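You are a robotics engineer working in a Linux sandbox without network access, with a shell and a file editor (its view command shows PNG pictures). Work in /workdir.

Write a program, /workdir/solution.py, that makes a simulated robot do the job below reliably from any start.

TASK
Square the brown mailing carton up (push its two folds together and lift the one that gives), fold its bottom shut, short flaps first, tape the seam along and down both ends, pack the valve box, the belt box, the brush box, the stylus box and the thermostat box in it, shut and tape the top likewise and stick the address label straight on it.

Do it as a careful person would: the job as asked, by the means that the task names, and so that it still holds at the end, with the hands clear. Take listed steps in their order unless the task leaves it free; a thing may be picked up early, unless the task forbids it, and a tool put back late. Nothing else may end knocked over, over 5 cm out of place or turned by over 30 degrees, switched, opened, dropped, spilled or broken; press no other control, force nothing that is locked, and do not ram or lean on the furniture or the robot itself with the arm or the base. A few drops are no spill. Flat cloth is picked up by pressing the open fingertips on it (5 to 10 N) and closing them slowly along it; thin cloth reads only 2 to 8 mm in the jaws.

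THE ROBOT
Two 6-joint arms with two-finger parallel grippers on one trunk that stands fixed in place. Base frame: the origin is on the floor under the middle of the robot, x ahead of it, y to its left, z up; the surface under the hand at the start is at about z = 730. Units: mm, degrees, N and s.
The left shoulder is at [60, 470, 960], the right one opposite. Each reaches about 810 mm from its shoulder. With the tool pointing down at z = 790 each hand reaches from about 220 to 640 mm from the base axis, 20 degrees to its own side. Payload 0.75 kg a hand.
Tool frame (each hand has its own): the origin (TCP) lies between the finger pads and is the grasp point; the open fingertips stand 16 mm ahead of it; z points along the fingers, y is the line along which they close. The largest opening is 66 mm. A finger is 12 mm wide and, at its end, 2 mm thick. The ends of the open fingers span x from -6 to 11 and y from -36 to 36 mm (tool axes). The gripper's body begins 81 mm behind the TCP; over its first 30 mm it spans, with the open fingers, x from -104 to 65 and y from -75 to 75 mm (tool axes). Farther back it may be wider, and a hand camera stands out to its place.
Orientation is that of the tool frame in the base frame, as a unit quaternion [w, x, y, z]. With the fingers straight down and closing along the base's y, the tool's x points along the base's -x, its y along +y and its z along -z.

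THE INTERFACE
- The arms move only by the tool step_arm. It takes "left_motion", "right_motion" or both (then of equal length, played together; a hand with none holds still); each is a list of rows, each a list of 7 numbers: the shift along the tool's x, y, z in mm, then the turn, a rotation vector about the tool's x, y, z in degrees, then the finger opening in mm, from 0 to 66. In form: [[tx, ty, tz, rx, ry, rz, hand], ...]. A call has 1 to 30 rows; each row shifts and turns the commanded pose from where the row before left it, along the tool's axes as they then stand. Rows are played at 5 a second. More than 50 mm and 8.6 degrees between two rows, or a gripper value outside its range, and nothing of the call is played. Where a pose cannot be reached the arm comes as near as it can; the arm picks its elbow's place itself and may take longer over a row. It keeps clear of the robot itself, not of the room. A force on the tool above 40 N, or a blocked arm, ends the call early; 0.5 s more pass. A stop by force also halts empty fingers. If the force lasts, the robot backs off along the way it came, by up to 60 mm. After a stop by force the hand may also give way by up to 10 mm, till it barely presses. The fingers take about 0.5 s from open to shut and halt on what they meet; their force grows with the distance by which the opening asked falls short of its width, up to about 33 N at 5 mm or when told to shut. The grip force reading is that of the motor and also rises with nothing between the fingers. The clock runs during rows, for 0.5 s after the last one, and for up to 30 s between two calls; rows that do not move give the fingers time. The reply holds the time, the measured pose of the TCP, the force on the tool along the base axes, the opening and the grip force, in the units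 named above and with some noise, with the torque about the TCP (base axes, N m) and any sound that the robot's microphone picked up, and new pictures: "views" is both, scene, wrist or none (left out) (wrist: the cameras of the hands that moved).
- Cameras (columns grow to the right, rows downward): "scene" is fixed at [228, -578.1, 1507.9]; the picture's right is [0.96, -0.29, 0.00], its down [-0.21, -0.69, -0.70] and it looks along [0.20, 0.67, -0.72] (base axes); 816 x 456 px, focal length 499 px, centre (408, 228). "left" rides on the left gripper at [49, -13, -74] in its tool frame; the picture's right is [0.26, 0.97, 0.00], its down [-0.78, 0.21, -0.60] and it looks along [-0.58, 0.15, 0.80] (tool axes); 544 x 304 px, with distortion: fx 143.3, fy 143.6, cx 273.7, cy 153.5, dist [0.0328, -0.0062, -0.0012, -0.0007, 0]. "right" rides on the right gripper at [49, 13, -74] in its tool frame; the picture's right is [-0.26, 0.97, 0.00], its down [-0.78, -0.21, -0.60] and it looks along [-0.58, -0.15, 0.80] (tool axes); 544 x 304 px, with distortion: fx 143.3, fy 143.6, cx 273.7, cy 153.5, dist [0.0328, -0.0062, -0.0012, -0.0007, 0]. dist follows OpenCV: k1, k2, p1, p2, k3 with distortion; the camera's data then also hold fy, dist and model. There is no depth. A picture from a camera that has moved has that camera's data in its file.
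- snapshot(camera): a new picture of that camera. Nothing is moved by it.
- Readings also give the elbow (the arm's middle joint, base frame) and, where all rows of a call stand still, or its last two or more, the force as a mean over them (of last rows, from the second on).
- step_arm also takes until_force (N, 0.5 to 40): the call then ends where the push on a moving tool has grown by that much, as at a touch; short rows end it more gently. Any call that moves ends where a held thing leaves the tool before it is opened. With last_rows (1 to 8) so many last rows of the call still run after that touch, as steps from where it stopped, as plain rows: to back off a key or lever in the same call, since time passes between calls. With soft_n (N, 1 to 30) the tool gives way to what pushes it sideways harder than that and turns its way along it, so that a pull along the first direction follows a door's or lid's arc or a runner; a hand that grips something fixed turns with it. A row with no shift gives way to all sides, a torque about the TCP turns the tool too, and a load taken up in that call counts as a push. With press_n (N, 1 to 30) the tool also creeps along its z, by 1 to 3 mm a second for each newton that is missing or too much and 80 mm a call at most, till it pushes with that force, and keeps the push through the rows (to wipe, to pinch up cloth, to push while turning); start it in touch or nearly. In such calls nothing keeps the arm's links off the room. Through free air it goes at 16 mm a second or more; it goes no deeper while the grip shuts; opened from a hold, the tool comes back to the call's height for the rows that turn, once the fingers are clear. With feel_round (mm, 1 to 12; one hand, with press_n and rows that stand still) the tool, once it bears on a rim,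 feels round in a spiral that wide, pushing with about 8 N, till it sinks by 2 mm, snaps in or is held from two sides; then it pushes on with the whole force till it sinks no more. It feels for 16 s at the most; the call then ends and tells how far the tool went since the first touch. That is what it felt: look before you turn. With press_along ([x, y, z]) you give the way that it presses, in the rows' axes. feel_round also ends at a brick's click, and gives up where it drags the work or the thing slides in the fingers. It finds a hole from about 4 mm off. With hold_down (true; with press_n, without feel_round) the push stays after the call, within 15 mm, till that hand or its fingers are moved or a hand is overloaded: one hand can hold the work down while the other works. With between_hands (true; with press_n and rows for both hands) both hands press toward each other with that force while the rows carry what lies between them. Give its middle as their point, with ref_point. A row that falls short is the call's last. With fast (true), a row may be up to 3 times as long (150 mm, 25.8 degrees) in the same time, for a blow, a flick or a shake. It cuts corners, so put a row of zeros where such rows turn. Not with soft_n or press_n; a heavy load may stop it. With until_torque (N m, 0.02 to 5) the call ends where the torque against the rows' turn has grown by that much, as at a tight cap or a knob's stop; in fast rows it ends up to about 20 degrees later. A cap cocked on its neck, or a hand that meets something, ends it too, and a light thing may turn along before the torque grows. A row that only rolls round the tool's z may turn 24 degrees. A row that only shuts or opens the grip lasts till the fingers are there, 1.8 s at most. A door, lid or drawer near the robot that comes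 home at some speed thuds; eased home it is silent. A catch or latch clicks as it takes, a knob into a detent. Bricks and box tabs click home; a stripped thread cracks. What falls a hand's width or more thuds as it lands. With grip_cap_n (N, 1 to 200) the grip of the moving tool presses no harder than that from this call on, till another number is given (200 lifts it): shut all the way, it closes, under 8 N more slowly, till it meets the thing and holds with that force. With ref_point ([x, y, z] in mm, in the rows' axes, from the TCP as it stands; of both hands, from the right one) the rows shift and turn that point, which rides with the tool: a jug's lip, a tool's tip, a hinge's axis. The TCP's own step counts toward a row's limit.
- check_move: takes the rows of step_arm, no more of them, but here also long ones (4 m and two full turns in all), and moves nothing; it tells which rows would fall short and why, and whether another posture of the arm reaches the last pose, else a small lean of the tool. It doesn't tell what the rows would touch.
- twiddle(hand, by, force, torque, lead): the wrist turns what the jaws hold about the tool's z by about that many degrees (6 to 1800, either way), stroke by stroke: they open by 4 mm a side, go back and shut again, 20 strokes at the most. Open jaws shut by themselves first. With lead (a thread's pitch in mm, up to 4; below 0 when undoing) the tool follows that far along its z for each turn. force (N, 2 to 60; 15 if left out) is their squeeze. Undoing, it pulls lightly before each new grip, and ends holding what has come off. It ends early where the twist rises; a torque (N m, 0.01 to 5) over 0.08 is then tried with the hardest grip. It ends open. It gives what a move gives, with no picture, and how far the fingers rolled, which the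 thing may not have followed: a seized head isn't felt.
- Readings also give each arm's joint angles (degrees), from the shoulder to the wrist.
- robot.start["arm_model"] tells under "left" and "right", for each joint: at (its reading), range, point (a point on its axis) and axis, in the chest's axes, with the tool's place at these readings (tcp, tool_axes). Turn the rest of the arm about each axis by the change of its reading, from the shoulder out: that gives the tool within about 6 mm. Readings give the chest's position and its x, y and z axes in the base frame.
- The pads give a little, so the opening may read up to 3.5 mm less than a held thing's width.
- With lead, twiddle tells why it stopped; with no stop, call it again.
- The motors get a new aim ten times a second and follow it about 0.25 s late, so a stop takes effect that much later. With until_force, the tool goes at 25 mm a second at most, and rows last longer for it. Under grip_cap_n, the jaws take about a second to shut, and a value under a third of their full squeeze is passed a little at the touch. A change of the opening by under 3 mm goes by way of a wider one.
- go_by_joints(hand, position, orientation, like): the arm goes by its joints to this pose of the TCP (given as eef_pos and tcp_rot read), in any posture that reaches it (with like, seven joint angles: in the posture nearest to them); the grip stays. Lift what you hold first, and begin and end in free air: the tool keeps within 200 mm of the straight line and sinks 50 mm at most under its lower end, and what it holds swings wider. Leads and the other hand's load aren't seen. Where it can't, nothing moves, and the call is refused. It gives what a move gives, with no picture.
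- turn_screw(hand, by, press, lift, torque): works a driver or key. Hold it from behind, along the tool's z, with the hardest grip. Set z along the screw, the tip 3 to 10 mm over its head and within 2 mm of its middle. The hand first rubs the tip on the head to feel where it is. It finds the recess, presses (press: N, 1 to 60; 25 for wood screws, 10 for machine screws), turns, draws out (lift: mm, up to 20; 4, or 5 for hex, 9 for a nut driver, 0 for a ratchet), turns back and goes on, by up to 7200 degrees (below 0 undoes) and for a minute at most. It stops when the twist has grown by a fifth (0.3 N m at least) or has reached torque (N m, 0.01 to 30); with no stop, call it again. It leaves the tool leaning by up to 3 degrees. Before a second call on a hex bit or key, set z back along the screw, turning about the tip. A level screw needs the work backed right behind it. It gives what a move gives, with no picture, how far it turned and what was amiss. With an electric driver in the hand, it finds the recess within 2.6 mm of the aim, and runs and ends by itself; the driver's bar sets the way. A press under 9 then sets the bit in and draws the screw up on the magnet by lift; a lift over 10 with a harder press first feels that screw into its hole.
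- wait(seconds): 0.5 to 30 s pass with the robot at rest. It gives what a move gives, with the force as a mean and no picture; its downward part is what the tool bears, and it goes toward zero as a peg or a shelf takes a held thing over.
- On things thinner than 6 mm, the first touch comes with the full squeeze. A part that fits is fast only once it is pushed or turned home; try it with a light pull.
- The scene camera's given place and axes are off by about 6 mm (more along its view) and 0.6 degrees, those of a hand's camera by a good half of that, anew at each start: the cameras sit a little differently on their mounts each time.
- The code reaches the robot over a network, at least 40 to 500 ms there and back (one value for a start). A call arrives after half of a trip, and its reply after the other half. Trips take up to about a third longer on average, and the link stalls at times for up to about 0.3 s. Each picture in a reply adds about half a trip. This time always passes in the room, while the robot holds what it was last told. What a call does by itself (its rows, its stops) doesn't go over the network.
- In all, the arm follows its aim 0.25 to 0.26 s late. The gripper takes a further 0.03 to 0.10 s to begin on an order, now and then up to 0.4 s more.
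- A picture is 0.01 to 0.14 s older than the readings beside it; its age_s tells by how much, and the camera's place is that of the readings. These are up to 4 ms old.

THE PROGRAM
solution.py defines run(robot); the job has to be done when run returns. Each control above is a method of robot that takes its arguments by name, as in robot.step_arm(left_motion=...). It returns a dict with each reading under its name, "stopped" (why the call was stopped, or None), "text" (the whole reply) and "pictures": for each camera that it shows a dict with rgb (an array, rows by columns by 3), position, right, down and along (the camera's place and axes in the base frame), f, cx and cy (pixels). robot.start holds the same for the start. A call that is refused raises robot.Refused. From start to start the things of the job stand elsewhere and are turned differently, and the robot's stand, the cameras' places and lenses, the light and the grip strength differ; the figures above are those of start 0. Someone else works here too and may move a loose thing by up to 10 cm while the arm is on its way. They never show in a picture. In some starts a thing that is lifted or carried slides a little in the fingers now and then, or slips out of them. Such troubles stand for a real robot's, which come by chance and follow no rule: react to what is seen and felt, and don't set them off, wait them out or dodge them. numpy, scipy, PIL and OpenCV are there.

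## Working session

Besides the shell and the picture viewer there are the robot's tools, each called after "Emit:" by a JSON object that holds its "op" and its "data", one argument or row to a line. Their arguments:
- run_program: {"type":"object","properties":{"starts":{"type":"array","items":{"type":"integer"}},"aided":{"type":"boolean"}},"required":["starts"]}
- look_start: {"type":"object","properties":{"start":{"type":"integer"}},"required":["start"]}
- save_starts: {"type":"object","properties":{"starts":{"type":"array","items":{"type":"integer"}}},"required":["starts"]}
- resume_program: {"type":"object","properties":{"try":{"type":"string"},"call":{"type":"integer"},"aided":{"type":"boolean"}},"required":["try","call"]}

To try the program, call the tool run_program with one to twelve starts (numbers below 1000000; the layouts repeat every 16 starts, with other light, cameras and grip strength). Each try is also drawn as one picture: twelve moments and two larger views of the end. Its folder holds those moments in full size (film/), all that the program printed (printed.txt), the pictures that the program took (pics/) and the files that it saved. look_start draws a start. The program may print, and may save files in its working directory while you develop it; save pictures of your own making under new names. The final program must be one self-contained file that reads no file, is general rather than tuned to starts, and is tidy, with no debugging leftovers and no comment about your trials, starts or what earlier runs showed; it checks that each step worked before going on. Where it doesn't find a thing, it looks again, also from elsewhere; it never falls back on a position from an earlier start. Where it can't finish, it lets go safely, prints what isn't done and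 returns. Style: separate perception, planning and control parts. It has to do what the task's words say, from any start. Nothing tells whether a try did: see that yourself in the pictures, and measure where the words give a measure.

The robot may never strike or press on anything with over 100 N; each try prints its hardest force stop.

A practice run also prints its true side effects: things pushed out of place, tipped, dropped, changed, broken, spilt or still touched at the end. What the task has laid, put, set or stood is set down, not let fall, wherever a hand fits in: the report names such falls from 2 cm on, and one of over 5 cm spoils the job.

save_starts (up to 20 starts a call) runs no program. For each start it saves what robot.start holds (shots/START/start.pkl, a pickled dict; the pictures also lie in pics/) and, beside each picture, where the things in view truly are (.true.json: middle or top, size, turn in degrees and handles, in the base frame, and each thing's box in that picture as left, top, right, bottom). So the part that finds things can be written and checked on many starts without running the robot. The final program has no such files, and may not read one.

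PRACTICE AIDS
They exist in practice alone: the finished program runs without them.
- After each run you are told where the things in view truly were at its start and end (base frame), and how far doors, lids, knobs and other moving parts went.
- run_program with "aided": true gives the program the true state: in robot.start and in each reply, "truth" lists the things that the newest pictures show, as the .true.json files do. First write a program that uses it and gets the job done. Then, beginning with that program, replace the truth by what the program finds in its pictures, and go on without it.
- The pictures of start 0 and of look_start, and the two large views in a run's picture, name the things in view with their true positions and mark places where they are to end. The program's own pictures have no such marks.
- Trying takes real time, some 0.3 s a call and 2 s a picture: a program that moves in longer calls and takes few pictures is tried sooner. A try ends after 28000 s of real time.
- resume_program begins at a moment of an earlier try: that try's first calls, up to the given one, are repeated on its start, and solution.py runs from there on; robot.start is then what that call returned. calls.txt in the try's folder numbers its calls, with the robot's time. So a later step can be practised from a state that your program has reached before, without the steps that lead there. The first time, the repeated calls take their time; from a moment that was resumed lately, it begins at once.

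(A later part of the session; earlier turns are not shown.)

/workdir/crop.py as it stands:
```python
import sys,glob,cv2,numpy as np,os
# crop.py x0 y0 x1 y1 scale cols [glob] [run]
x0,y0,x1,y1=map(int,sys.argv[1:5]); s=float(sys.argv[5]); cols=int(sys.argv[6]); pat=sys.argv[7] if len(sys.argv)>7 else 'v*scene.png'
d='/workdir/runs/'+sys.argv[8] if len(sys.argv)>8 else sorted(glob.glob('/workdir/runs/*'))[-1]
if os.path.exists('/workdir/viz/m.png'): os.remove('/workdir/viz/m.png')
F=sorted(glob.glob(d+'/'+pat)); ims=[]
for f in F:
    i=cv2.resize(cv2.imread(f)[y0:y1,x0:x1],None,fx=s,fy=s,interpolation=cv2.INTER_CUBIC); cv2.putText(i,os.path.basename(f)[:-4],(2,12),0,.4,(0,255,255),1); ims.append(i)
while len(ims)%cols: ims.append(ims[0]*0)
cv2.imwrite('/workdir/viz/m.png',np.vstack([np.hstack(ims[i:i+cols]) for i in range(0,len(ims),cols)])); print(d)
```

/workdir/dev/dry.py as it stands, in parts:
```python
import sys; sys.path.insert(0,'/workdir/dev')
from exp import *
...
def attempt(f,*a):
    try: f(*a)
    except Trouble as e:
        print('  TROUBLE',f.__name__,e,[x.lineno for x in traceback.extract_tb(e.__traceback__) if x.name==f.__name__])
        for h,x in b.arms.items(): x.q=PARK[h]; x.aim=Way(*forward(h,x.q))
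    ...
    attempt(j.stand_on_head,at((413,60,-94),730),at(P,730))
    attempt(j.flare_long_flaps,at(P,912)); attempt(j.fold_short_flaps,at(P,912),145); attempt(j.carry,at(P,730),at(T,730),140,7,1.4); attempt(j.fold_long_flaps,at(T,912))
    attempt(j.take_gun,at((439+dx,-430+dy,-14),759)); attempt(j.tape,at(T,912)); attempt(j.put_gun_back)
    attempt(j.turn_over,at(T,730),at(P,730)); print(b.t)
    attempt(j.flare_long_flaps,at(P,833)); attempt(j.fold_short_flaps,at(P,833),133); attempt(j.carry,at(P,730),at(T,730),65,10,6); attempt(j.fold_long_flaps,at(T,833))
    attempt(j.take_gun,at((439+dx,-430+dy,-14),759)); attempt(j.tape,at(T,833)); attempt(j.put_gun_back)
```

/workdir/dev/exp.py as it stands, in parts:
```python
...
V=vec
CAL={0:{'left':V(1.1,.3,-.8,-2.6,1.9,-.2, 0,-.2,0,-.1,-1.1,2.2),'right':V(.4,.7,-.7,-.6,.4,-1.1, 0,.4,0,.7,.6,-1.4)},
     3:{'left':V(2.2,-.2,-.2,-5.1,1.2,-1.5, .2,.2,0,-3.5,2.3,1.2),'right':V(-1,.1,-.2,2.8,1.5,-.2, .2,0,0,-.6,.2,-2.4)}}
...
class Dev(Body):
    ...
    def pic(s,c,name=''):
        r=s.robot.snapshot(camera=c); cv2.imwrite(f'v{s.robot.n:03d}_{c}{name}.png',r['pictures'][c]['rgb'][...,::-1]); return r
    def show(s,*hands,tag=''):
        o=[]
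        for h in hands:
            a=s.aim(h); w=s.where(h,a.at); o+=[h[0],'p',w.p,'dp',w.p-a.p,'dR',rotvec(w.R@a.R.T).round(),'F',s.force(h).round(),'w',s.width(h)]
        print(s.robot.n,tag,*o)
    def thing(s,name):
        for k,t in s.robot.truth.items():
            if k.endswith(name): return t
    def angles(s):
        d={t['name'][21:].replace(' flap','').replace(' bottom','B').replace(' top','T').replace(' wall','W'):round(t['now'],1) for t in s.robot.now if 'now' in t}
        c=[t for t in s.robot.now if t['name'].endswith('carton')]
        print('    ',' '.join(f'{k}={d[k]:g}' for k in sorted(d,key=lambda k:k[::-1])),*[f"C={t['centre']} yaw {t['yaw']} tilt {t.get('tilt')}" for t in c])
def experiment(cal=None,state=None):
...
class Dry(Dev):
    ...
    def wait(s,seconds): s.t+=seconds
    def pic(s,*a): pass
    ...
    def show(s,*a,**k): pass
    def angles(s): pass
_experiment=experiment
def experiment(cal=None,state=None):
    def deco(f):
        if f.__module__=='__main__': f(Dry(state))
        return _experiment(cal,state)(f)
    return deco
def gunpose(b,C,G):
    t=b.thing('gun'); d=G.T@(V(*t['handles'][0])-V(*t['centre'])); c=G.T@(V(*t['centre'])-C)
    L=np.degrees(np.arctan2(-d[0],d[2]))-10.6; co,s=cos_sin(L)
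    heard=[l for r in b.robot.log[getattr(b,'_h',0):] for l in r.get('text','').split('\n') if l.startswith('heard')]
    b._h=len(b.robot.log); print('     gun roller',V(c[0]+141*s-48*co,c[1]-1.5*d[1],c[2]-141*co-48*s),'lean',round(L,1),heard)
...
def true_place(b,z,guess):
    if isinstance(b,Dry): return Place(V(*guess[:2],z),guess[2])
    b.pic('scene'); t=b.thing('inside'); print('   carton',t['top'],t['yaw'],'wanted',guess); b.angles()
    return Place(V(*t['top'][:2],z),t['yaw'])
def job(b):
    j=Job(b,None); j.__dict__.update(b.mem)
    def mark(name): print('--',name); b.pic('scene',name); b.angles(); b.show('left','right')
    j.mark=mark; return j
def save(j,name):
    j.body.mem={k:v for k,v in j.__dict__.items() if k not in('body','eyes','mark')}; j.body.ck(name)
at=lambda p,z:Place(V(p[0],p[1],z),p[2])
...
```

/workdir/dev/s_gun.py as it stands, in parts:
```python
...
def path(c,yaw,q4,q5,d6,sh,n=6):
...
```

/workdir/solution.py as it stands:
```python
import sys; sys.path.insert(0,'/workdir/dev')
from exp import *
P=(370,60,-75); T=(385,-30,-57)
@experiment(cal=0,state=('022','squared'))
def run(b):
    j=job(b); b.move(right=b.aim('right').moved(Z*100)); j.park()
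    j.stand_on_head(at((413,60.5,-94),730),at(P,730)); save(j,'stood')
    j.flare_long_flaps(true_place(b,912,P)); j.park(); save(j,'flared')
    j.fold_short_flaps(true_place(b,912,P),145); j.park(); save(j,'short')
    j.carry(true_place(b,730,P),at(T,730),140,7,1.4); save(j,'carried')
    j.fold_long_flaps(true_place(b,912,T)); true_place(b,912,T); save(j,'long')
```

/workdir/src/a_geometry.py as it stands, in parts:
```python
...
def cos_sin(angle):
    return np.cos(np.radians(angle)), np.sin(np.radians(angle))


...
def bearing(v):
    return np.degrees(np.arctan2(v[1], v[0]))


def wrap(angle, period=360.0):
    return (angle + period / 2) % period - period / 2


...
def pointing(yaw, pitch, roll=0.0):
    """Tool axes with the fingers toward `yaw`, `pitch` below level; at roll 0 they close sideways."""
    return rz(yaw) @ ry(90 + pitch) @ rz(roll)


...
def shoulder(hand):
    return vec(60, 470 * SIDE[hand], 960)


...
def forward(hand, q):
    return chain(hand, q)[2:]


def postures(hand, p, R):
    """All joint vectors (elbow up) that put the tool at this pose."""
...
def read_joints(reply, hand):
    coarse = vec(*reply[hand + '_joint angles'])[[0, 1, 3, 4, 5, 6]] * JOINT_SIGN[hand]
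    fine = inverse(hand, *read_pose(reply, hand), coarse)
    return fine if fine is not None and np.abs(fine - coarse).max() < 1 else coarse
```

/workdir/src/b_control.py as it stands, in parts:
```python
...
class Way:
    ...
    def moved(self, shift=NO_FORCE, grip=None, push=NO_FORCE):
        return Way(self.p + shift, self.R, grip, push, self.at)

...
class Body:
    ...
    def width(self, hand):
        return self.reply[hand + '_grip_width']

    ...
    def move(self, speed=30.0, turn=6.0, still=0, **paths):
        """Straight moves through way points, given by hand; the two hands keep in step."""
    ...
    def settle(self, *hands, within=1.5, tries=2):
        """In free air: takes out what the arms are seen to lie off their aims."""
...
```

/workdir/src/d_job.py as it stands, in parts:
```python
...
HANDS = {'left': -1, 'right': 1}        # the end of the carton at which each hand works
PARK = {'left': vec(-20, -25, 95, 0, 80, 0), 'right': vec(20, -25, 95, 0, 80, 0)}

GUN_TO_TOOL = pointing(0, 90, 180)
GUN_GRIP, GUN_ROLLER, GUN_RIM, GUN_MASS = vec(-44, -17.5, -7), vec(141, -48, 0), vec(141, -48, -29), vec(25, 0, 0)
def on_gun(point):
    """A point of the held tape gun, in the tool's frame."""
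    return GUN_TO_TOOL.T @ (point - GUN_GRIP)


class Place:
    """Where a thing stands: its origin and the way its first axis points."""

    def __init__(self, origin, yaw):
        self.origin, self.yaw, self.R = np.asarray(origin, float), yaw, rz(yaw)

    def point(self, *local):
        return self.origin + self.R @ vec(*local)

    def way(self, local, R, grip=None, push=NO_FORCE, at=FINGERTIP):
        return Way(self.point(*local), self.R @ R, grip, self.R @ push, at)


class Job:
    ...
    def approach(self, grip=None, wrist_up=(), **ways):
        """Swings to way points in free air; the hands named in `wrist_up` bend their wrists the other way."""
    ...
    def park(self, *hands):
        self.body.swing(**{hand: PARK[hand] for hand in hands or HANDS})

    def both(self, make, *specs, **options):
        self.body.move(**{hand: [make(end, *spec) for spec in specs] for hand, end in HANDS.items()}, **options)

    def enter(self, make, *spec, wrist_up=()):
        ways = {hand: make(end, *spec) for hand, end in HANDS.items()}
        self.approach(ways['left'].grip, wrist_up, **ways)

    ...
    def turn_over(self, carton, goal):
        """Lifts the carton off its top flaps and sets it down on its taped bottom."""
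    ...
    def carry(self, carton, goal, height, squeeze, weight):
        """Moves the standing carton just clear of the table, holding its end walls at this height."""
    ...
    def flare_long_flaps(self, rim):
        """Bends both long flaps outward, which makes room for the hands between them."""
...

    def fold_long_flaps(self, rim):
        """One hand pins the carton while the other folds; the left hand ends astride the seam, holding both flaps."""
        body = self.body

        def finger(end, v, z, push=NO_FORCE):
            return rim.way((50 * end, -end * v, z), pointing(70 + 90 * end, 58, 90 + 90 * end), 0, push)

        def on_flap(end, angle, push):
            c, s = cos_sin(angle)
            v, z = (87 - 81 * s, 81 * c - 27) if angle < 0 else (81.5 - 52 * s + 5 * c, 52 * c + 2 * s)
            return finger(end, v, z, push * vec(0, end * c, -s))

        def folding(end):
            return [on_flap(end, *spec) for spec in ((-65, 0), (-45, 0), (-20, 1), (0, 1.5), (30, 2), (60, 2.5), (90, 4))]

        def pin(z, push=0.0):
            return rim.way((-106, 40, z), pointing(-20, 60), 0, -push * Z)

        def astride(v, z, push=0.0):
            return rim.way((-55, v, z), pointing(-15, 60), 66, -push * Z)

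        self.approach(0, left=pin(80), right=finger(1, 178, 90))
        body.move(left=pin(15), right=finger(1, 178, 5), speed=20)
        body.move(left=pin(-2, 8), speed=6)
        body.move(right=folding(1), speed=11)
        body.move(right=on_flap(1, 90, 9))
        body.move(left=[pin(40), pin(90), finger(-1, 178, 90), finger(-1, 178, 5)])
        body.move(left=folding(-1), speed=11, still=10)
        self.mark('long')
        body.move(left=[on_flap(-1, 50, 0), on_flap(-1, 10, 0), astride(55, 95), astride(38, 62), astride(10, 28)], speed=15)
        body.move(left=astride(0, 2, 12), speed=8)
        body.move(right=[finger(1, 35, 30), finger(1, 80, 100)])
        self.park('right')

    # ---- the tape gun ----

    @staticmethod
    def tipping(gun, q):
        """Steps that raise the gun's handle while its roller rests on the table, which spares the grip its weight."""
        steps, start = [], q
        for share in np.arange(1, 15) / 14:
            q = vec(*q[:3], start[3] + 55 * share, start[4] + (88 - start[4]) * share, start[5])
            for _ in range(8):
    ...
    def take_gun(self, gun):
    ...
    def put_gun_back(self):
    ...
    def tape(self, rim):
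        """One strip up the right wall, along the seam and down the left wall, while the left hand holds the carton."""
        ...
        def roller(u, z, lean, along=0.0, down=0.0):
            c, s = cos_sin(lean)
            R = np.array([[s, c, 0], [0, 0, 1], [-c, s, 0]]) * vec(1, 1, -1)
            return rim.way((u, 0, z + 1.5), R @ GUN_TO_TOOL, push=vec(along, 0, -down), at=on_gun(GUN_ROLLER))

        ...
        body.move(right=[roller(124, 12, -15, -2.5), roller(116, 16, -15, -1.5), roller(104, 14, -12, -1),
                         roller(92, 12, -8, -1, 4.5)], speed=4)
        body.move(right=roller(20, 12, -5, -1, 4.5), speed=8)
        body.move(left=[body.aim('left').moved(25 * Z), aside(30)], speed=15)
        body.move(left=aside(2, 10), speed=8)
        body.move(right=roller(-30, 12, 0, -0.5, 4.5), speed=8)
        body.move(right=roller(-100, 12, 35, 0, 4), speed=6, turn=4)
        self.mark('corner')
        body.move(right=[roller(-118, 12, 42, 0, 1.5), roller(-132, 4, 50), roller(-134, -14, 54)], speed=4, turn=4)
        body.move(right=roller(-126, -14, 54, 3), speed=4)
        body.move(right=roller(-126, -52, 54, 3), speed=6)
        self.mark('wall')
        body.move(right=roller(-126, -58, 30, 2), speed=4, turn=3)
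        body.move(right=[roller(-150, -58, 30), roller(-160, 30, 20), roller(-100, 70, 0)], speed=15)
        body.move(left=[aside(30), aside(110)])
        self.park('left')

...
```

Emit:
{"op": "resume_program", "data": {
  "try": "022_start0",
  "call": 28,
  "aided": true
}}

```text
start 0: the program ran to its end; ended at 186 s after 53 calls; force stops 0; side effects: order left bottom is still touched; order front bottom is still touched; order does not stay where it was left; picture: runs/039_start0/film.png
truly, at the start (base frame, mm): brown mailing carton middle [394.0, 5.0, 732.0], turned -94.0 degrees; valve box middle [498.0, 416.0, 758.0], turned -32.0 degrees; brown mailing carton inside top [350.0, 8.0, 813.0], turned -94.0 degrees; belt box middle [445.0, 312.0, 751.0], turned -32.0 degrees; brush box middle [391.0, 477.0, 753.0], turned -32.0 degrees; stylus box middle [358.0, 361.0, 750.0], turned -32.0 degrees; thermostat box middle [294.0, 418.0, 755.0], turned -32.0 degrees; address label middle [545.0, -254.0, 805.0], turned -104.0 degrees; brown mailing carton left bottom flap middle [309.0, 41.0, 738.0], turned to 0.0 degrees (shut 90.0, open 0.0); brown mailing carton front bottom flap middle [303.0, 11.0, 732.0], turned to 0.0 degrees (shut 90.0, open 0.0); brown mailing carton left wall middle [396.0, 35.0, 738.0], turned to 2.0 degrees (shut 90.0, open 0.0); brown mailing carton back bottom flap middle [292.0, -149.0, 741.0], turned to 0.0 degrees (shut 90.0, open 0.0); brown mailing carton back wall middle [383.0, -155.0, 741.0], turned to 178.0 degrees (shut 90.0, open 0.0); brown mailing carton right bottom flap middle [294.0, -179.0, 735.0], turned to -0.0 degrees (shut 90.0, open 0.0); brown mailing carton left top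 flap middle [483.0, 29.0, 738.0], turned to 0.0 degrees (shut 90.0, open 0.0); order board middle [397.0, 401.0, 734.0], turned -122.0 degrees
truly, at the end (base frame, mm): brown mailing carton middle [405.0, 6.0, 869.0], turned -37.0 degrees; valve box middle [498.0, 416.0, 758.0], turned -32.0 degrees; brown mailing carton inside top [450.0, 71.0, 917.0], turned -37.0 degrees; belt box middle [445.0, 312.0, 751.0], turned -32.0 degrees; brush box middle [391.0, 477.0, 753.0], turned -32.0 degrees; stylus box middle [358.0, 361.0, 750.0], turned -32.0 degrees; thermostat box middle [294.0, 418.0, 755.0], turned -32.0 degrees; address label middle [545.0, -254.0, 805.0], turned -104.0 degrees; brown mailing carton front bottom flap middle [380.0, -24.0, 901.0], turned to -113.0 degrees (shut 90.0, open 0.0); brown mailing carton left bottom flap middle [394.0, 111.0, 905.0], turned to 103.4 degrees (shut 90.0, open 0.0); brown mailing carton left wall middle [367.0, 136.0, 865.0], turned to 87.6 degrees (shut 90.0, open 0.0); brown mailing carton front top flap middle [412.0, 4.0, 777.0], turned to -2.6 degrees (shut 90.0, open 0.0); brown mailing carton right bottom flap middle [510.0, 28.0, 927.0], turned to 86.3 degrees (shut 90.0, open 0.0); brown mailing carton left top flap middle [374.0, 136.0, 778.0], turned to -0.0 degrees (shut 90.0, open 0.0); brown mailing carton back wall middle [507.0, 133.0, 877.0], turned to 92.4 degrees (shut 90.0, open 0.0); brown mailing carton right wall middle [546.0, 3.0, 881.0], turned to 87.6 degrees (shut 90.0, open 0.0)
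truly, parts that move: brown mailing carton left bottom flap turns from 90 (shut) to 0 (open) degrees: 0 at the start, 0 to 156.4 on the way, 103.4 at the end; brown mailing carton front bottom flap turns from 90 (shut) to 0 (open) degrees: 0 at the start, -113 to 0.2 on the way, -113 at the end; brown mailing carton left wall turns from 90 (shut) to 0 (open) degrees: 2 at the start, 2 to 135 on the way, 87.6 at the end; brown mailing carton back bottom flap turns from 90 (shut) to 0 (open) degrees: 0 at the start, -92.8 to 0 on the way, -52.1 at the end; brown mailing carton back wall turns from 90 (shut) to 0 (open) degrees: 178 at the start, 45 to 178 on the way, 92.4 at the end; brown mailing carton right bottom flap turns from 90 (shut) to 0 (open) degrees: -0 at the start, -0 to 142.8 on the way, 86.3 at the end; brown mailing carton left top flap turns from 90 (shut) to 0 (open) degrees: 0 at the start, 0 to 0 on the way, -0 at the end; brown mailing carton right wall turns from 90 (shut) to 0 (open) degrees: 2 at the start, 2 to 135 on the way, 87.6 at the end
checkpoint stood call 38
   carton [370.0, 60.0, 906.0] -76.0 wanted (370, 60, -75)
     backB=0 leftB=0 frontB=0.2 backW=89.5 leftW=90.5 C=[290.0, 40.0, 861.0] yaw -76.0 tilt 90
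-- flared
     backB=-92.8 leftB=0 rightB=-0 frontB=-88.8 backT=0.5 frontT=0.5 backW=79.4 leftW=100.6 C=[290.0, 34.0, 861.0] yaw -84.0 tilt 90
44  l p [495.6  98.6 915.7] dp [-6.2 -9.7  4.8] dR [ 0. -1. -1.] F [ 0. -4.  7.] w 0.0 r p [237.9  40.2 915.6] dp [ 7.  -0.6  4.7] dR [ 0. -1. -0.] F [2. 1. 7.] w 0.1
checkpoint flared call 47
   carton [370.0, 52.0, 906.0] -82.0 wanted (370, 60, -75)
     backB=-52.2 leftB=0 rightB=-0 frontB=-49.8 backW=83.5 leftW=96.5 C=[289.0, 41.0, 861.0] yaw -82.0 tilt 90
-- short
     leftB=156.4 rightB=142.8 frontB=-49.8 leftT=-0 rightT=-0 backW=90.1 leftW=89.9 rightW=89.9 C=[290.0, 43.0, 861.0] yaw -82.0 tilt 90
54  l p [361.3 135.6 868.5] dp [ 2.2  5.7 -2. ] dR [ 2. -1. -1.] F [ 1. -4.  5.] w 30.0 r p [385.3 -25.4 878.7] dp [4.3 0.5 8.2] dR [-0. -1.  0.] F [ 1.  9. 12.] w 29.4
checkpoint short call 57
   carton [370.0, 54.0, 906.0] -82.0 wanted (370, 60, -75)
     backB=-52.1 leftB=94.9 rightB=86.4 frontB=-49.7 leftW=89.7 C=[289.0, 42.0, 861.0] yaw -82.0 tilt 90
checkpoint carried call 66
   carton [390.0, -22.0, 906.0] -54.0 wanted (385, -30, -57)
     backB=-52 leftB=94.8 frontB=-49.7 leftW=87.6 rightW=87.6 C=[323.0, -70.0, 861.0] yaw -54.0 tilt 90
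-- long
     leftB=97.8 rightB=86.3 frontB=-42.4 leftT=-0 frontT=0.5 backW=92.4 leftW=87.6 rightW=87.6 C=[411.0, -5.0, 861.0] yaw -41.0 tilt 90
76  l p [383.1  41.  906.1] dp [-1.4  5.2 -7.9] dR [ 1.  0. -0.] F [ 0. -1.  3.] w 0.0 r p [402.3 -95.1 895. ] dp [  6.8 -15.3 -19. ] dR [-4. -2.  2.] F [-2. -1.  1.] w 0.1
   carton [450.0, 71.0, 917.0] -37.0 wanted (385, -30, -57)
     leftB=103.4 rightB=86.3 frontB=-112.9 leftT=-0 frontT=-2.6 backW=92.4 leftW=87.6 rightW=87.6 C=[405.0, 6.0, 869.0] yaw -37.0 tilt 87
checkpoint long call 81
```

```bash
cd /workdir && python3 crop.py 230 60 560 400 1.05 4 && python3 - <<'P'
import pickle,sys
sys.path.insert(0,'dev')
from exp import *
L=pickle.load(open('runs/039_start0/log.pkl','rb')); P=Place(V(390,-22,912),-54)
for r in L:
    if 67<r['n']<78 and 'right_eef_pos' in r:
        o=[]
        for h in SIDE:
            p,R=forward(h,read_joints(r,h)+CAL[0][h][:6]); o+=[P.R.T@(p+R@FINGERTIP-P.origin)]
        T={t['name'][21:]:t for t in r['truth']}
        print(r['n'],*o,[(k,T[k].get('now',T[k].get('top'))) for k in('front bottom flap','back bottom flap','inside') if k in T],T['']['yaw'])
P
```

```text
/workdir/runs/039_start0
68 [-108.2   39.1   78.9] [  51.8 -177.5   89.5] [('front bottom flap', -49.7), ('back bottom flap', -52.0), ('inside', [390.0, -22.0, 906.0])] -104.0
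69 [-106.4   40.    14.9] [  49.3 -177.9    3.5] [('front bottom flap', -49.7), ('back bottom flap', -52.0), ('inside', [390.0, -22.0, 906.0])] -104.0
70 [-115.4   41.1  -16.8] [  49.3 -178.1    3.2] [('front bottom flap', -49.7), ('back bottom flap', -52.0), ('inside', [390.0, -22.0, 906.0])] -104.0
71 [-116.   41.  -18.] [ 57.6 -31.7  -7.8] [('front bottom flap', -41.6), ('back bottom flap', -51.7), ('inside', [466.0, 51.0, 906.0])] -104.0
72 [-116.2   41.   -18.2] [ 66.2 -32.5 -16. ] [('front bottom flap', -41.6), ('back bottom flap', -51.7), ('inside', [466.0, 51.0, 906.0])] -104.0
73 [-50.5 179.7   6.4] [ 66.7 -32.9 -16.5] [('front bottom flap', -42.4), ('back bottom flap', -52.5), ('inside', [471.0, 57.0, 909.0])] -104.0
74 [-55.   31.5  -5.7] [ 66.4 -33.  -17. ] [('front bottom flap', -42.4), ('back bottom flap', -52.1), ('inside', [465.0, 57.0, 906.0])] -104.0
75 [-55.   31.5  -5.9] [ 66.4 -33.  -17. ] [('front bottom flap', -42.4), ('back bottom flap', -52.1), ('inside', [465.0, 57.0, 906.0])] -104.0
77 [-54.1  10.8  29.5] [ 66.4 -33.2 -17.4] [('front bottom flap', -48.3), ('inside', [462.0, 61.0, 907.0])] -104.0
```

View /workdir/viz/m.png

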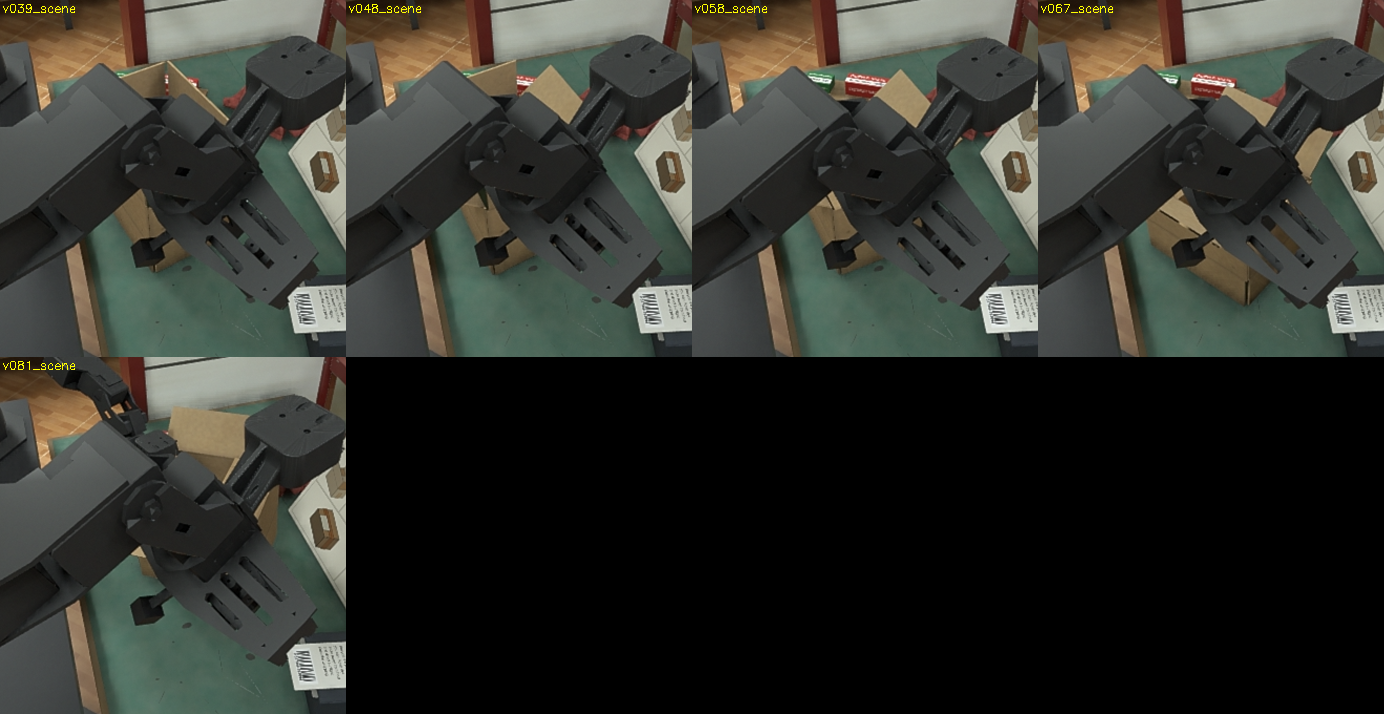

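```bash
cd /workdir && python3 - <<'P'
s=open('src/d_job.py').read()
a=s.index('    def fold_long_flaps('); z=s.index('    # ---- the tape gun')
s=s[:a]+'''    def fold_long_flaps(self, rim):
        """Lifts the flared long flaps and creases them shut; they spring about half way back."""
        def finger(end, v, z, push=NO_FORCE):
            return rim.way((-10, -end * v, z), pointing(80 + 90 * end, 50, 90 + 90 * end), 0, push)

        def on_flap(end, angle, push):
            c, s = cos_sin(angle)
            v, z = (87 - 81 * s, 81 * c - 27) if angle < 0 else (81.5 - 48 * s + 5 * c, 48 * c + 5 * s)
            return finger(end, v, z, push * vec(0, end * c, -s))

        self.enter(finger, 175, 80)
        self.both(finger, (175, 8), speed=20)
        self.both(on_flap, (-65, 0), (-45, 0), (-20, 1), (0, 1.5), (30, 2), (60, 2.5), (90, 3), (100, 6), speed=11)
        self.body.wait(8)
        self.mark('long')
        self.both(on_flap, (70, 0), (30, 0), speed=15)
        self.both(finger, (90, 90))

    def hold_shut(self, rim):
        """The left hand presses both long flaps down, a finger on either side of the seam."""
        def astride(z, push=0.0):
            return rim.way((-50, 0, z), pointing(-15, 60), 66, -push * Z)

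        self.approach(66, left=astride(100))
        self.body.settle('left')
        self.body.move(left=[astride(60), astride(8, 5), astride(6, 12)], speed=10)

'''+s[z:]
s=s.replace("'right': vec(20, -25, 95, 0, 80, 0)}","'right': vec(-15, -25, 95, 0, 80, 0)}")
open('src/d_job.py','w').write(s)
s=open('dev/dry.py').read()
s=s.replace("attempt(j.carry,at(P,730),at(T,730),140,7,1.4); attempt(j.fold_long_flaps,at(T,912))","attempt(j.fold_long_flaps,at(P,912)); attempt(j.carry,at(P,730),at(T,730),140,7,1.4); attempt(j.hold_shut,at(T,912))")
s=s.replace("attempt(j.carry,at(P,730),at(T,730),65,10,6); attempt(j.fold_long_flaps,at(T,833))","attempt(j.fold_long_flaps,at(P,833)); attempt(j.carry,at(P,730),at(T,730),65,10,6); attempt(j.hold_shut,at(T,833))")
open('dev/dry.py','w').write(s)
P
python3 dev/dry.py | grep "==\|fold_long\|hold_shut"
cat > solution.py <<'P'
import sys; sys.path.insert(0,'/workdir/dev')
from exp import *
P=(370,60,-75); T=(385,-30,-57)
@experiment(cal=0,state=('039','short'))
def run(b):
    j=job(b); j.park()
    j.fold_long_flaps(true_place(b,912,P)); j.park(); save(j,'long')
    j.carry(true_place(b,730,P),at(T,730),140,7,1.4); save(j,'carried')
    j.hold_shut(true_place(b,912,T)); rim=true_place(b,912,T)
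    j.take_gun(at((439,-430,-14),759)); save(j,'gun')
    def mark(name): print('--',name); b.pic('scene',name); b.pic('left',name); b.angles(); b.show('right'); b.gunpose(rim.origin,rim.R)
    j.mark=mark
    j.tape(rim); mark('cut'); save(j,'taped')
    j.put_gun_back(); b.pic('scene'); b.pic('right'); save(j,'back'); print(b.thing('gun'))
P
python3 solution.py
```

```text
===== -50 50
===== 100 0
fold_long_fl 163 l 7 [-24.  49.  33. -36.  81.  65.] q3=33
fold_long_fl 164 l 4 [-24.  48.  48. -38.  69.  74.] q3=33
fold_long_fl 165 l 22 [-34.  26.  90. -45.  48.  80.] q3=48
fold_long_fl 163 l 6 [-24.  48.  49. -39.  68.  74.] q3=49
fold_long_fl 164 l 4 [-24.  53.  55. -42.  61.  82.] q3=49
-- long
-- corner
-- wall
-- cutTraceback (most recent call last):
  File "/workdir/solution.py", line 4, in <module>
    @experiment(cal=0,state=('039','short'))
     ~~~~~~~~~~^^^^^^^^^^^^^^^^^^^^^^^^^^^^^
  File "/workdir/dev/exp.py", line 91, in deco
    if f.__module__=='__main__': f(Dry(state))
                                 ~^^^^^^^^^^^^
  File "/workdir/solution.py", line 14, in run
    j.put_gun_back(); b.pic('scene'); b.pic('right'); save(j,'back'); print(b.thing('gun'))
                                                                            ~~~~~~~^^^^^^^
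  File "/workdir/dev/exp.py", line 40, in thing
    for k,t in s.robot.truth.items():
               ^^^^^^^^^^^^^
AttributeError: 'Dry' object has no attribute 'truth'
```

```bash
cd /workdir && sed -i "s/pointing(80 + 90 \* end, 50, 90 + 90 \* end)/pointing(85 + 85 * end, 50, 90 + 90 * end)/" src/d_job.py && sed -i "s/    def angles(s): pass/    def angles(s): pass\n    def thing(s,n): pass/" dev/exp.py && python3 solution.py
```

```text
-- long
-- corner
-- wall
-- cut
None
```

Emit:
{"op": "resume_program", "data": {
  "try": "039_start0",
  "call": 57,
  "aided": true
}}

```text
start 0: the program ran to its end; ended at 284 s after 71 calls; force stops 0; side effects: none; picture: runs/040_start0/film.png
truly, at the start (base frame, mm): brown mailing carton middle [394.0, 5.0, 732.0], turned -94.0 degrees; valve box middle [498.0, 416.0, 758.0], turned -32.0 degrees; brown mailing carton inside top [350.0, 8.0, 813.0], turned -94.0 degrees; belt box middle [445.0, 312.0, 751.0], turned -32.0 degrees; brush box middle [391.0, 477.0, 753.0], turned -32.0 degrees; stylus box middle [358.0, 361.0, 750.0], turned -32.0 degrees; thermostat box middle [294.0, 418.0, 755.0], turned -32.0 degrees; address label middle [545.0, -254.0, 805.0], turned -104.0 degrees; brown mailing carton left bottom flap middle [309.0, 41.0, 738.0], turned to 0.0 degrees (shut 90.0, open 0.0); brown mailing carton front bottom flap middle [303.0, 11.0, 732.0], turned to 0.0 degrees (shut 90.0, open 0.0); brown mailing carton left wall middle [396.0, 35.0, 738.0], turned to 2.0 degrees (shut 90.0, open 0.0); brown mailing carton back bottom flap middle [292.0, -149.0, 741.0], turned to 0.0 degrees (shut 90.0, open 0.0); brown mailing carton back wall middle [383.0, -155.0, 741.0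], turned to 178.0 degrees (shut 90.0, open 0.0); brown mailing carton right bottom flap middle [294.0, -179.0, 735.0], turned to -0.0 degrees (shut 90.0, open 0.0); brown mailing carton left top flap middle [483.0, 29.0, 738.0], turned to 0.0 degrees (shut 90.0, open 0.0); order board middle [397.0, 401.0, 734.0], turned -122.0 degrees
truly, at the end (base frame, mm): brown mailing carton middle [325.0, -68.0, 861.0], turned -55.0 degrees; valve box middle [498.0, 416.0, 758.0], turned -32.0 degrees; brown mailing carton inside top [392.0, -20.0, 906.0], turned -55.0 degrees; belt box middle [445.0, 312.0, 751.0], turned -32.0 degrees; brush box middle [391.0, 477.0, 753.0], turned -32.0 degrees; stylus box middle [358.0, 361.0, 750.0], turned -32.0 degrees; thermostat box middle [294.0, 418.0, 755.0], turned -32.0 degrees; address label middle [545.0, -254.0, 805.0], turned -104.0 degrees; brown mailing carton left bottom flap middle [351.0, 34.0, 905.0], turned to 95.0 degrees (shut 90.0, open 0.0); brown mailing carton left wall middle [329.0, 68.0, 861.0], turned to 87.6 degrees (shut 90.0, open 0.0)
truly, parts that move: brown mailing carton left bottom flap turns from 90 (shut) to 0 (open) degrees: 0 at the start, 0 to 156.8 on the way, 95 at the end; brown mailing carton front bottom flap turns from 90 (shut) to 0 (open) degrees: 0 at the start, -88.7 to 90.6 on the way, 90.3 at the end; brown mailing carton left wall turns from 90 (shut) to 0 (open) degrees: 2 at the start, 2 to 101.5 on the way, 87.6 at the end; brown mailing carton back bottom flap turns from 90 (shut) to 0 (open) degrees: 0 at the start, -93.4 to 90.6 on the way, 90.3 at the end; brown mailing carton back wall turns from 90 (shut) to 0 (open) degrees: 178 at the start, 78.5 to 178 on the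 way, 92.4 at the end; brown mailing carton right bottom flap turns from 90 (shut) to 0 (open) degrees: -0 at the start, -0 to 142.4 on the way, 90 at the end; brown mailing carton left top flap turns from 90 (shut) to 0 (open) degrees: 0 at the start, 0 to 0 on the way, -0 at the end; brown mailing carton back top flap turns from 90 (shut) to 0 (open) degrees: 1.4 at the start, 0.1 to 3.6 on the way, 1.5 at the end
   carton [369.0, 54.0, 906.0] -81.0 wanted (370, 60, -75)
     backB=-52.2 leftB=95.2 frontB=-49.6 leftW=89.5 C=[288.0, 41.0, 861.0] yaw -81.0 tilt 90
-- long
     backB=90.6 leftB=95.1 rightB=94.7 frontB=90.6 backT=2.2 leftT=-0 frontT=-0.8 backW=90.2 leftW=89.8 rightW=89.8 C=[295.0, 35.0, 861.0] yaw -75.0 tilt 90
64  l p [410.1  74.2 918. ] dp [9.8 5.1 9.4] dR [ 0. -3. -0.] F [ 1.  1. 17.] w 0.0 r p [332.6  60.4 913.6] dp [-1.9  1.8  5. ] dR [-0. -2.  1.] F [ 1.  0. 15.] w 0.0
checkpoint long call 67
   carton [371.0, 56.0, 906.0] -75.0 wanted (370, 60, -75)
     backB=51.9 leftB=95 frontB=53.2 backW=91.4 leftW=88.6 C=[292.0, 35.0, 861.0] yaw -75.0 tilt 90
checkpoint carried call 76
   carton [387.0, -23.0, 906.0] -55.0 wanted (385, -30, -57)
     backB=51.5 leftB=95 leftW=87.6 C=[320.0, -70.0, 861.0] yaw -55.0 tilt 90
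   carton [388.0, -22.0, 906.0] -55.0 wanted (385, -30, -57)
     backB=90.3 leftB=95 rightB=90 frontB=90.3 leftT=-0 backW=92.4 leftW=87.6 rightW=87.6 C=[321.0, -69.0, 862.0] yaw -55.0 tilt 90
checkpoint gun call 93
-- corner
     backB=90.3 leftB=95 rightB=90.1 frontB=90.3 backT=2.8 leftT=-0 backW=92.4 leftW=87.6 C=[323.0, -67.0, 861.0] yaw -55.0 tilt 90
106  r p [336.   60.1 926.7] dp [5.3 0.2 1.2] dR [ 0. -1.  0.] F [ -0. -10.   0.] w 21.7
     gun roller [-97.2   6.7  15.2] lean 35.3 ['heard: rip', 'heard: rip', 'heard: rip, rip', 'heard: rip', 'heard: rip', 'heard: rip', 'heard: rip, rip']
-- wall
     backB=90.3 leftB=95 rightB=90 frontB=90.3 backT=3.4 leftT=-0 backW=92.4 leftW=87.6 rightW=87.6 C=[324.0, -67.0, 861.0] yaw -55.0 tilt 90
111  r p [334.6  81.9 890. ] dp [18.8  0.7 28.5] dR [-2. -7.  1.] F [-3.  6. -0.] w 22.1
     gun roller [-121.4    2.3  -27.7] lean 56.6 ['heard: rip']
-- cut
     backB=90.3 leftB=95 rightB=90 frontB=90.3 backW=92.4 leftW=87.6 rightW=87.6 C=[325.0, -68.0, 861.0] yaw -55.0 tilt 90
117  r p [346.7  56.7 984.5] dp [16.1 -3.2  1. ] dR [-2. -3. -0.] F [ 2.  9. -3.] w 22.1
     gun roller [-95.9   1.2  75.2] lean 1.0 ['heard: rip, snap']
checkpoint taped call 117
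checkpoint back call 128
{'name': 'red tape gun', 'centre': [441.0, -435.0, 759.0], 'size': [307.0, 125.0, 58.0], 'yaw': -14.0, 'tilt': 0, 'foot_top_z': [730.0, 788.0], 'handles': [[346.0, -429.0, 759.0]]}
```

```bash
cd /workdir && mkdir -p /tmp/a && python3 - <<'P'
import cv2,glob,numpy as np
d='runs/040_start0/'
F=sorted(glob.glob(d+'v1*')); print([f[len(d):] for f in F])
S=[cv2.imread(f)[60:364,200:560] for f in F if 'scene' in f][:3]; L=[cv2.imread(f)[:, 184:544] for f in F if 'left' in f][:3]
cv2.imwrite('viz/m.png',np.vstack([np.hstack(S),np.hstack(L)]))
import pickle,sys
sys.path.insert(0,'dev')
from exp import *
L=pickle.load(open(d+'log.pkl','rb')); P=Place(V(389,-22,912),-55)
for r in L:
    if 103<r['n']<116 and 'right_eef_pos' in r:
        q=read_joints(r,'right')+CAL[0]['right'][:6]; p,R=forward('right',q); G=P.R.T@R@GUN_TO_TOOL.T
        print(r['n'],P.R.T@(p+R@on_gun(GUN_ROLLER)-P.origin),round(np.degrees(np.arctan2(G[0,0],-G[2,0]))),q.round(),r['right_grip_width'],[l for l in r['text'].split('\n') if l.startswith('heard')])
P
```

```text
['v105_scenecorner.png', 'v106_leftcorner.png', 'v110_scenewall.png', 'v111_leftwall.png', 'v116_scenecut.png', 'v117_leftcut.png', 'v127_scene.png', 'v128_right.png']
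104 [-97.7   3.7  14.7] 35 [  82.   31.   78.   73.  -49. -100.] 21.7 ['heard: rip, rip']
107 [-128.2   12.2   10.4] 58 [  88.   49.   56.   74.  -55. -127.] 21.7 []
108 [-115.8   13.8   10.3] 60 [  87.   48.   59.   72.  -55. -125.] 21.8 []
109 [-116.3   15.   -22. ] 59 [  87.   51.   61.   69.  -56. -120.] 22.1 ['heard: rip']
112 [-117.4   13.4  -43.2] 35 [ 83.  38.  78.  64. -54. -89.] 22.1 ['heard: rip, snap']
113 [-88.7  12.   73.2] 3 [ 71.  14.  90.  69. -39. -68.] 22.1 []
114 [-88.9  10.9  72.5] 3 [ 71.  13.  91.  69. -39. -68.] 22.1 []
115 [-88.7  10.5  72.5] 3 [ 71.  13.  91.  69. -39. -68.] 22.1 []
```

View /workdir/viz/m.png

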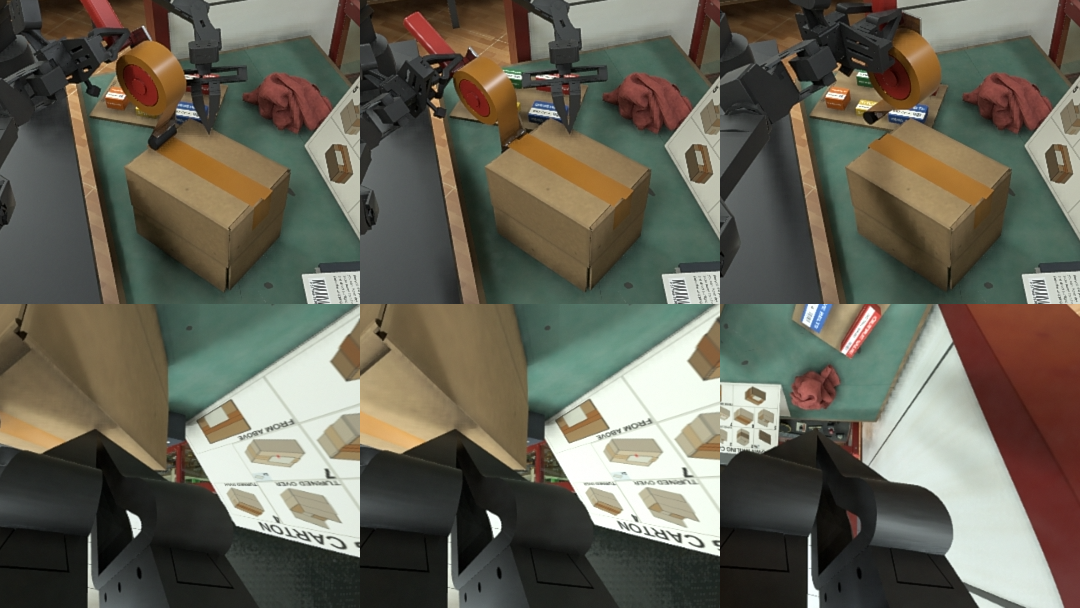

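```bash
cd /workdir && python3 - <<'P'
s=open('src/d_job.py').read()
s=s.replace("""[roller(-118, 12, 42, 0, 1.5), roller(-132, 4, 50), roller(-134, -14, 54)], speed=4, turn=4)
        body.move(right=roller(-126, -14, 54, 3), speed=4)
        body.move(right=roller(-126, -52, 54, 3), speed=6)""","""[roller(-118, 12, 42, -0.5, 2.5), roller(-132, 4, 48, -0.5, 2), roller(-134, -12, 50, 0, 2.5)], speed=4, turn=4)
        body.move(right=roller(-126, -12, 50, 3, 2.5), speed=4)
        body.move(right=roller(-126, -48, 50, 3, 3), speed=6)""").replace("roller(-126, -58, 30, 2)","roller(-126, -54, 28, 2, 2.5)")
s=s.replace("    # ---- the tape gun ----",'''    # ---- the boxes ----

    def pack(self, name, box, rim):
        """Takes a box across its width and sets it down in its slot. `box` has its origin in the middle of its top."""
        body, size, (u, v, along, pitch) = self.body, BOXES[name], SLOTS[name]
        if abs(wrap(box.yaw - bearing(box.origin - shoulder('left')))) > 90:
            box = Place(box.origin, box.yaw + 180)
        held, depth, clear = pointing(0, pitch), min(size[2] - 9, 18), min(size[1] + 22, 66)
        grasp = box.way((along, 0, -depth), held)
        self.approach(clear, left=grasp.moved(110 * Z))
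        body.move(left=grasp.moved(45 * Z))
        body.settle('left')
        body.move(left=grasp, speed=12)
        body.move(left=grasp.moved(grip=0), still=2)
        print(name, body.width('left'))
        body.arms['left'].load = (0.1, np.zeros(3))
        body.move(left=grasp.moved(vec(0, 0, 955 - grasp.p[2])))
        lean = rx(8 * np.sign(v))
        slot = Place(rim.point(u, v, 0), rim.yaw)
        slot.origin[2] = 730 + 11

        def over(height):
            return slot.way(lean @ vec(along, 0, size[2] - depth) + height * Z, lean @ held)

        self.approach(left=over(195))
        body.move(left=over(150))
        body.settle('left')
        body.move(left=over(30), speed=20)
        self.mark(name)
        body.move(left=over(0), speed=8)
        body.arms['left'].load = (0.0, np.zeros(3))
        body.move(left=over(0).moved(grip=min(size[1] + 10, 66)), still=2)
        body.move(left=over(190), speed=25)

    # ---- the tape gun ----''')
s=s.replace("GUN_TO_TOOL = ","""BOXES = {'valve': (104, 38, 38), 'belt': (84, 55, 24), 'brush': (66, 42, 28), 'stylus': (50, 36, 22), 'thermostat': (46, 46, 32)}
# Where each box goes in the carton (u, v), how far along it the fingers hold it, and the pitch that fits the hand in.
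SLOTS = {'valve': (-50, 36, 20, 92), 'belt': (54, 32, -18, 66), 'brush': (-60, -36, 16, 99),
         'stylus': (64, -36, -12, 61), 'thermostat': (6, -36, 0, 78)}

GUN_TO_TOOL = """,1)
open('src/d_job.py','w').write(s)
P
cat > solution.py <<'P'
import sys; sys.path.insert(0,'/workdir/dev')
from exp import *
P=(370,60,-75); T=(385,-30,-57)
B=dict(valve=(498,416,777),belt=(445,312,763),brush=(391,477,767),stylus=(358,361,761),thermostat=(294,418,771))
@experiment(cal=0,state=('040','back'))
def run(b):
    j=job(b)
    j.turn_over(at((392,-20,-55),730),at(P,730)); save(j,'upright'); b.pic('left')
    j.flare_long_flaps(true_place(b,833,P)); j.park(); save(j,'flared')
    for n in B:
        j.pack(n,Place(B[n],-32),true_place(b,833,P)); print(b.thing(n+' box')); b.pic('left')
    save(j,'packed')
P
python3 solution.py
```

```text
-- flared
valve 0.1
-- valve
None
pack 197 l 4 [-19.  23. 129. -53.   7.  65.] q5~0
pack 198 l 1 [-19.  23. 129. -53.   7.  65.] q5~0
belt 0.1
pack 201 l 7 [-19.  -5. 117.  -7.  45.  17.] q5~0 step=24
-- belt
None
brush 0.1
-- brush
None
pack 195 l 3 [ -13.    4.  152. -110.   10.  127.] q5~0 step=39
pack 197 l 4 [ -13.   17.  152. -150.   18.  168.] q5~0 limit step=16
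pack 198 l 1 [ -13.   17.  152. -150.   18.  168.] limit
stylus 0.1Traceback (most recent call last):
  File "/workdir/solution.py", line 5, in <module>
    @experiment(cal=0,state=('040','back'))
     ~~~~~~~~~~^^^^^^^^^^^^^^^^^^^^^^^^^^^^
  File "/workdir/dev/exp.py", line 92, in deco
    if f.__module__=='__main__': f(Dry(state))
                                 ~^^^^^^^^^^^^
  File "/workdir/solution.py", line 11, in run
    j.pack(n,Place(B[n],-32),true_place(b,833,P)); print(b.thing(n+' box')); b.pic('left')
    ~~~~~~^^^^^^^^^^^^^^^^^^^^^^^^^^^^^^^^^^^^^^^
  File "/workdir/src/d_job.py", line 201, in pack
    body.move(left=grasp.moved(vec(0, 0, 955 - grasp.p[2])))
    ~~~~~~~~~^^^^^^^^^^^^^^^^^^^^^^^^^^^^^^^^^^^^^^^^^^^^^^^
  File "/workdir/src/b_control.py", line 157, in move
    self.play({hand: self.arms[hand].solve(ways) for hand, ways in fine.items()}, still)
                     ~~~~~~~~~~~~~~~~~~~~~^^^^^^
  File "/workdir/src/b_control.py", line 82, in solve
    raise Trouble(f'the {self.hand} hand cannot reach {way.p.round()}')
exp.Trouble: the left hand cannot reach [348. 367. 807.]
```

```bash
cd /workdir && python3 - <<'P'
s=open('src/d_job.py').read()
a=s.index("        if abs(wrap(box.yaw - bearing"); z=s.index("        self.approach(clear")
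s=s[:a]+'''        held, depth, clear = pointing(0, pitch), min(size[2] - 9, 18), min(size[1] + 22, 66)
        turns = (0, 90, 180, 270) if size[0] == size[1] else (0, 180)
        grasp = max((Place(box.origin, box.yaw + turn).way((along, 0, -depth), held) for turn in turns),
                    key=lambda way: min(ease('left', way), ease('left', way.moved(110 * Z))))
'''+s[z:]
a=s.index("        lean = rx(8"); z=s.index("        self.approach(left=over(195))")
s=s[:a]+'''        slot, turn = Place(vec(*rim.point(u, v, 0)[:2], 730 + 11), rim.yaw), rx(8 * np.sign(v)) @ rz(180 * (u > 20))

        def over(height):
            return slot.way(turn @ vec(along, 0, size[2] - depth) + height * Z, turn @ held)

'''+s[z:]
a=s.index("SLOTS = "); z=s.index("GUN_TO_TOOL = ")
s=s[:a]+'''SLOTS = {'valve': (-50, 36, 20, 96), 'belt': (54, 32, 18, 98), 'brush': (-60, -36, 16, 101),
         'stylus': (64, -36, 12, 105), 'thermostat': (5, -36, 0, 79)}

'''+s[z:]
s=s.replace("class Place:",'''def ease(hand, way):
    """How far, in degrees, the wrist stays from its stops and from being straight at this way point."""
    return max((min(q[4], 180 - np.abs(q[[3, 5]]).max()) for q in postures(hand, way.tcp, way.R)), default=-99)


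class Place:''')
open('src/d_job.py','w').write(s)
P
python3 solution.py
```

```text
-- flared
valve 0.1
-- valve
None
belt 0.1
-- belt
None
brush 0.1
-- brush
None
stylus 0.1
-- stylus
None
thermostat 0.1
-- thermostat
None
```

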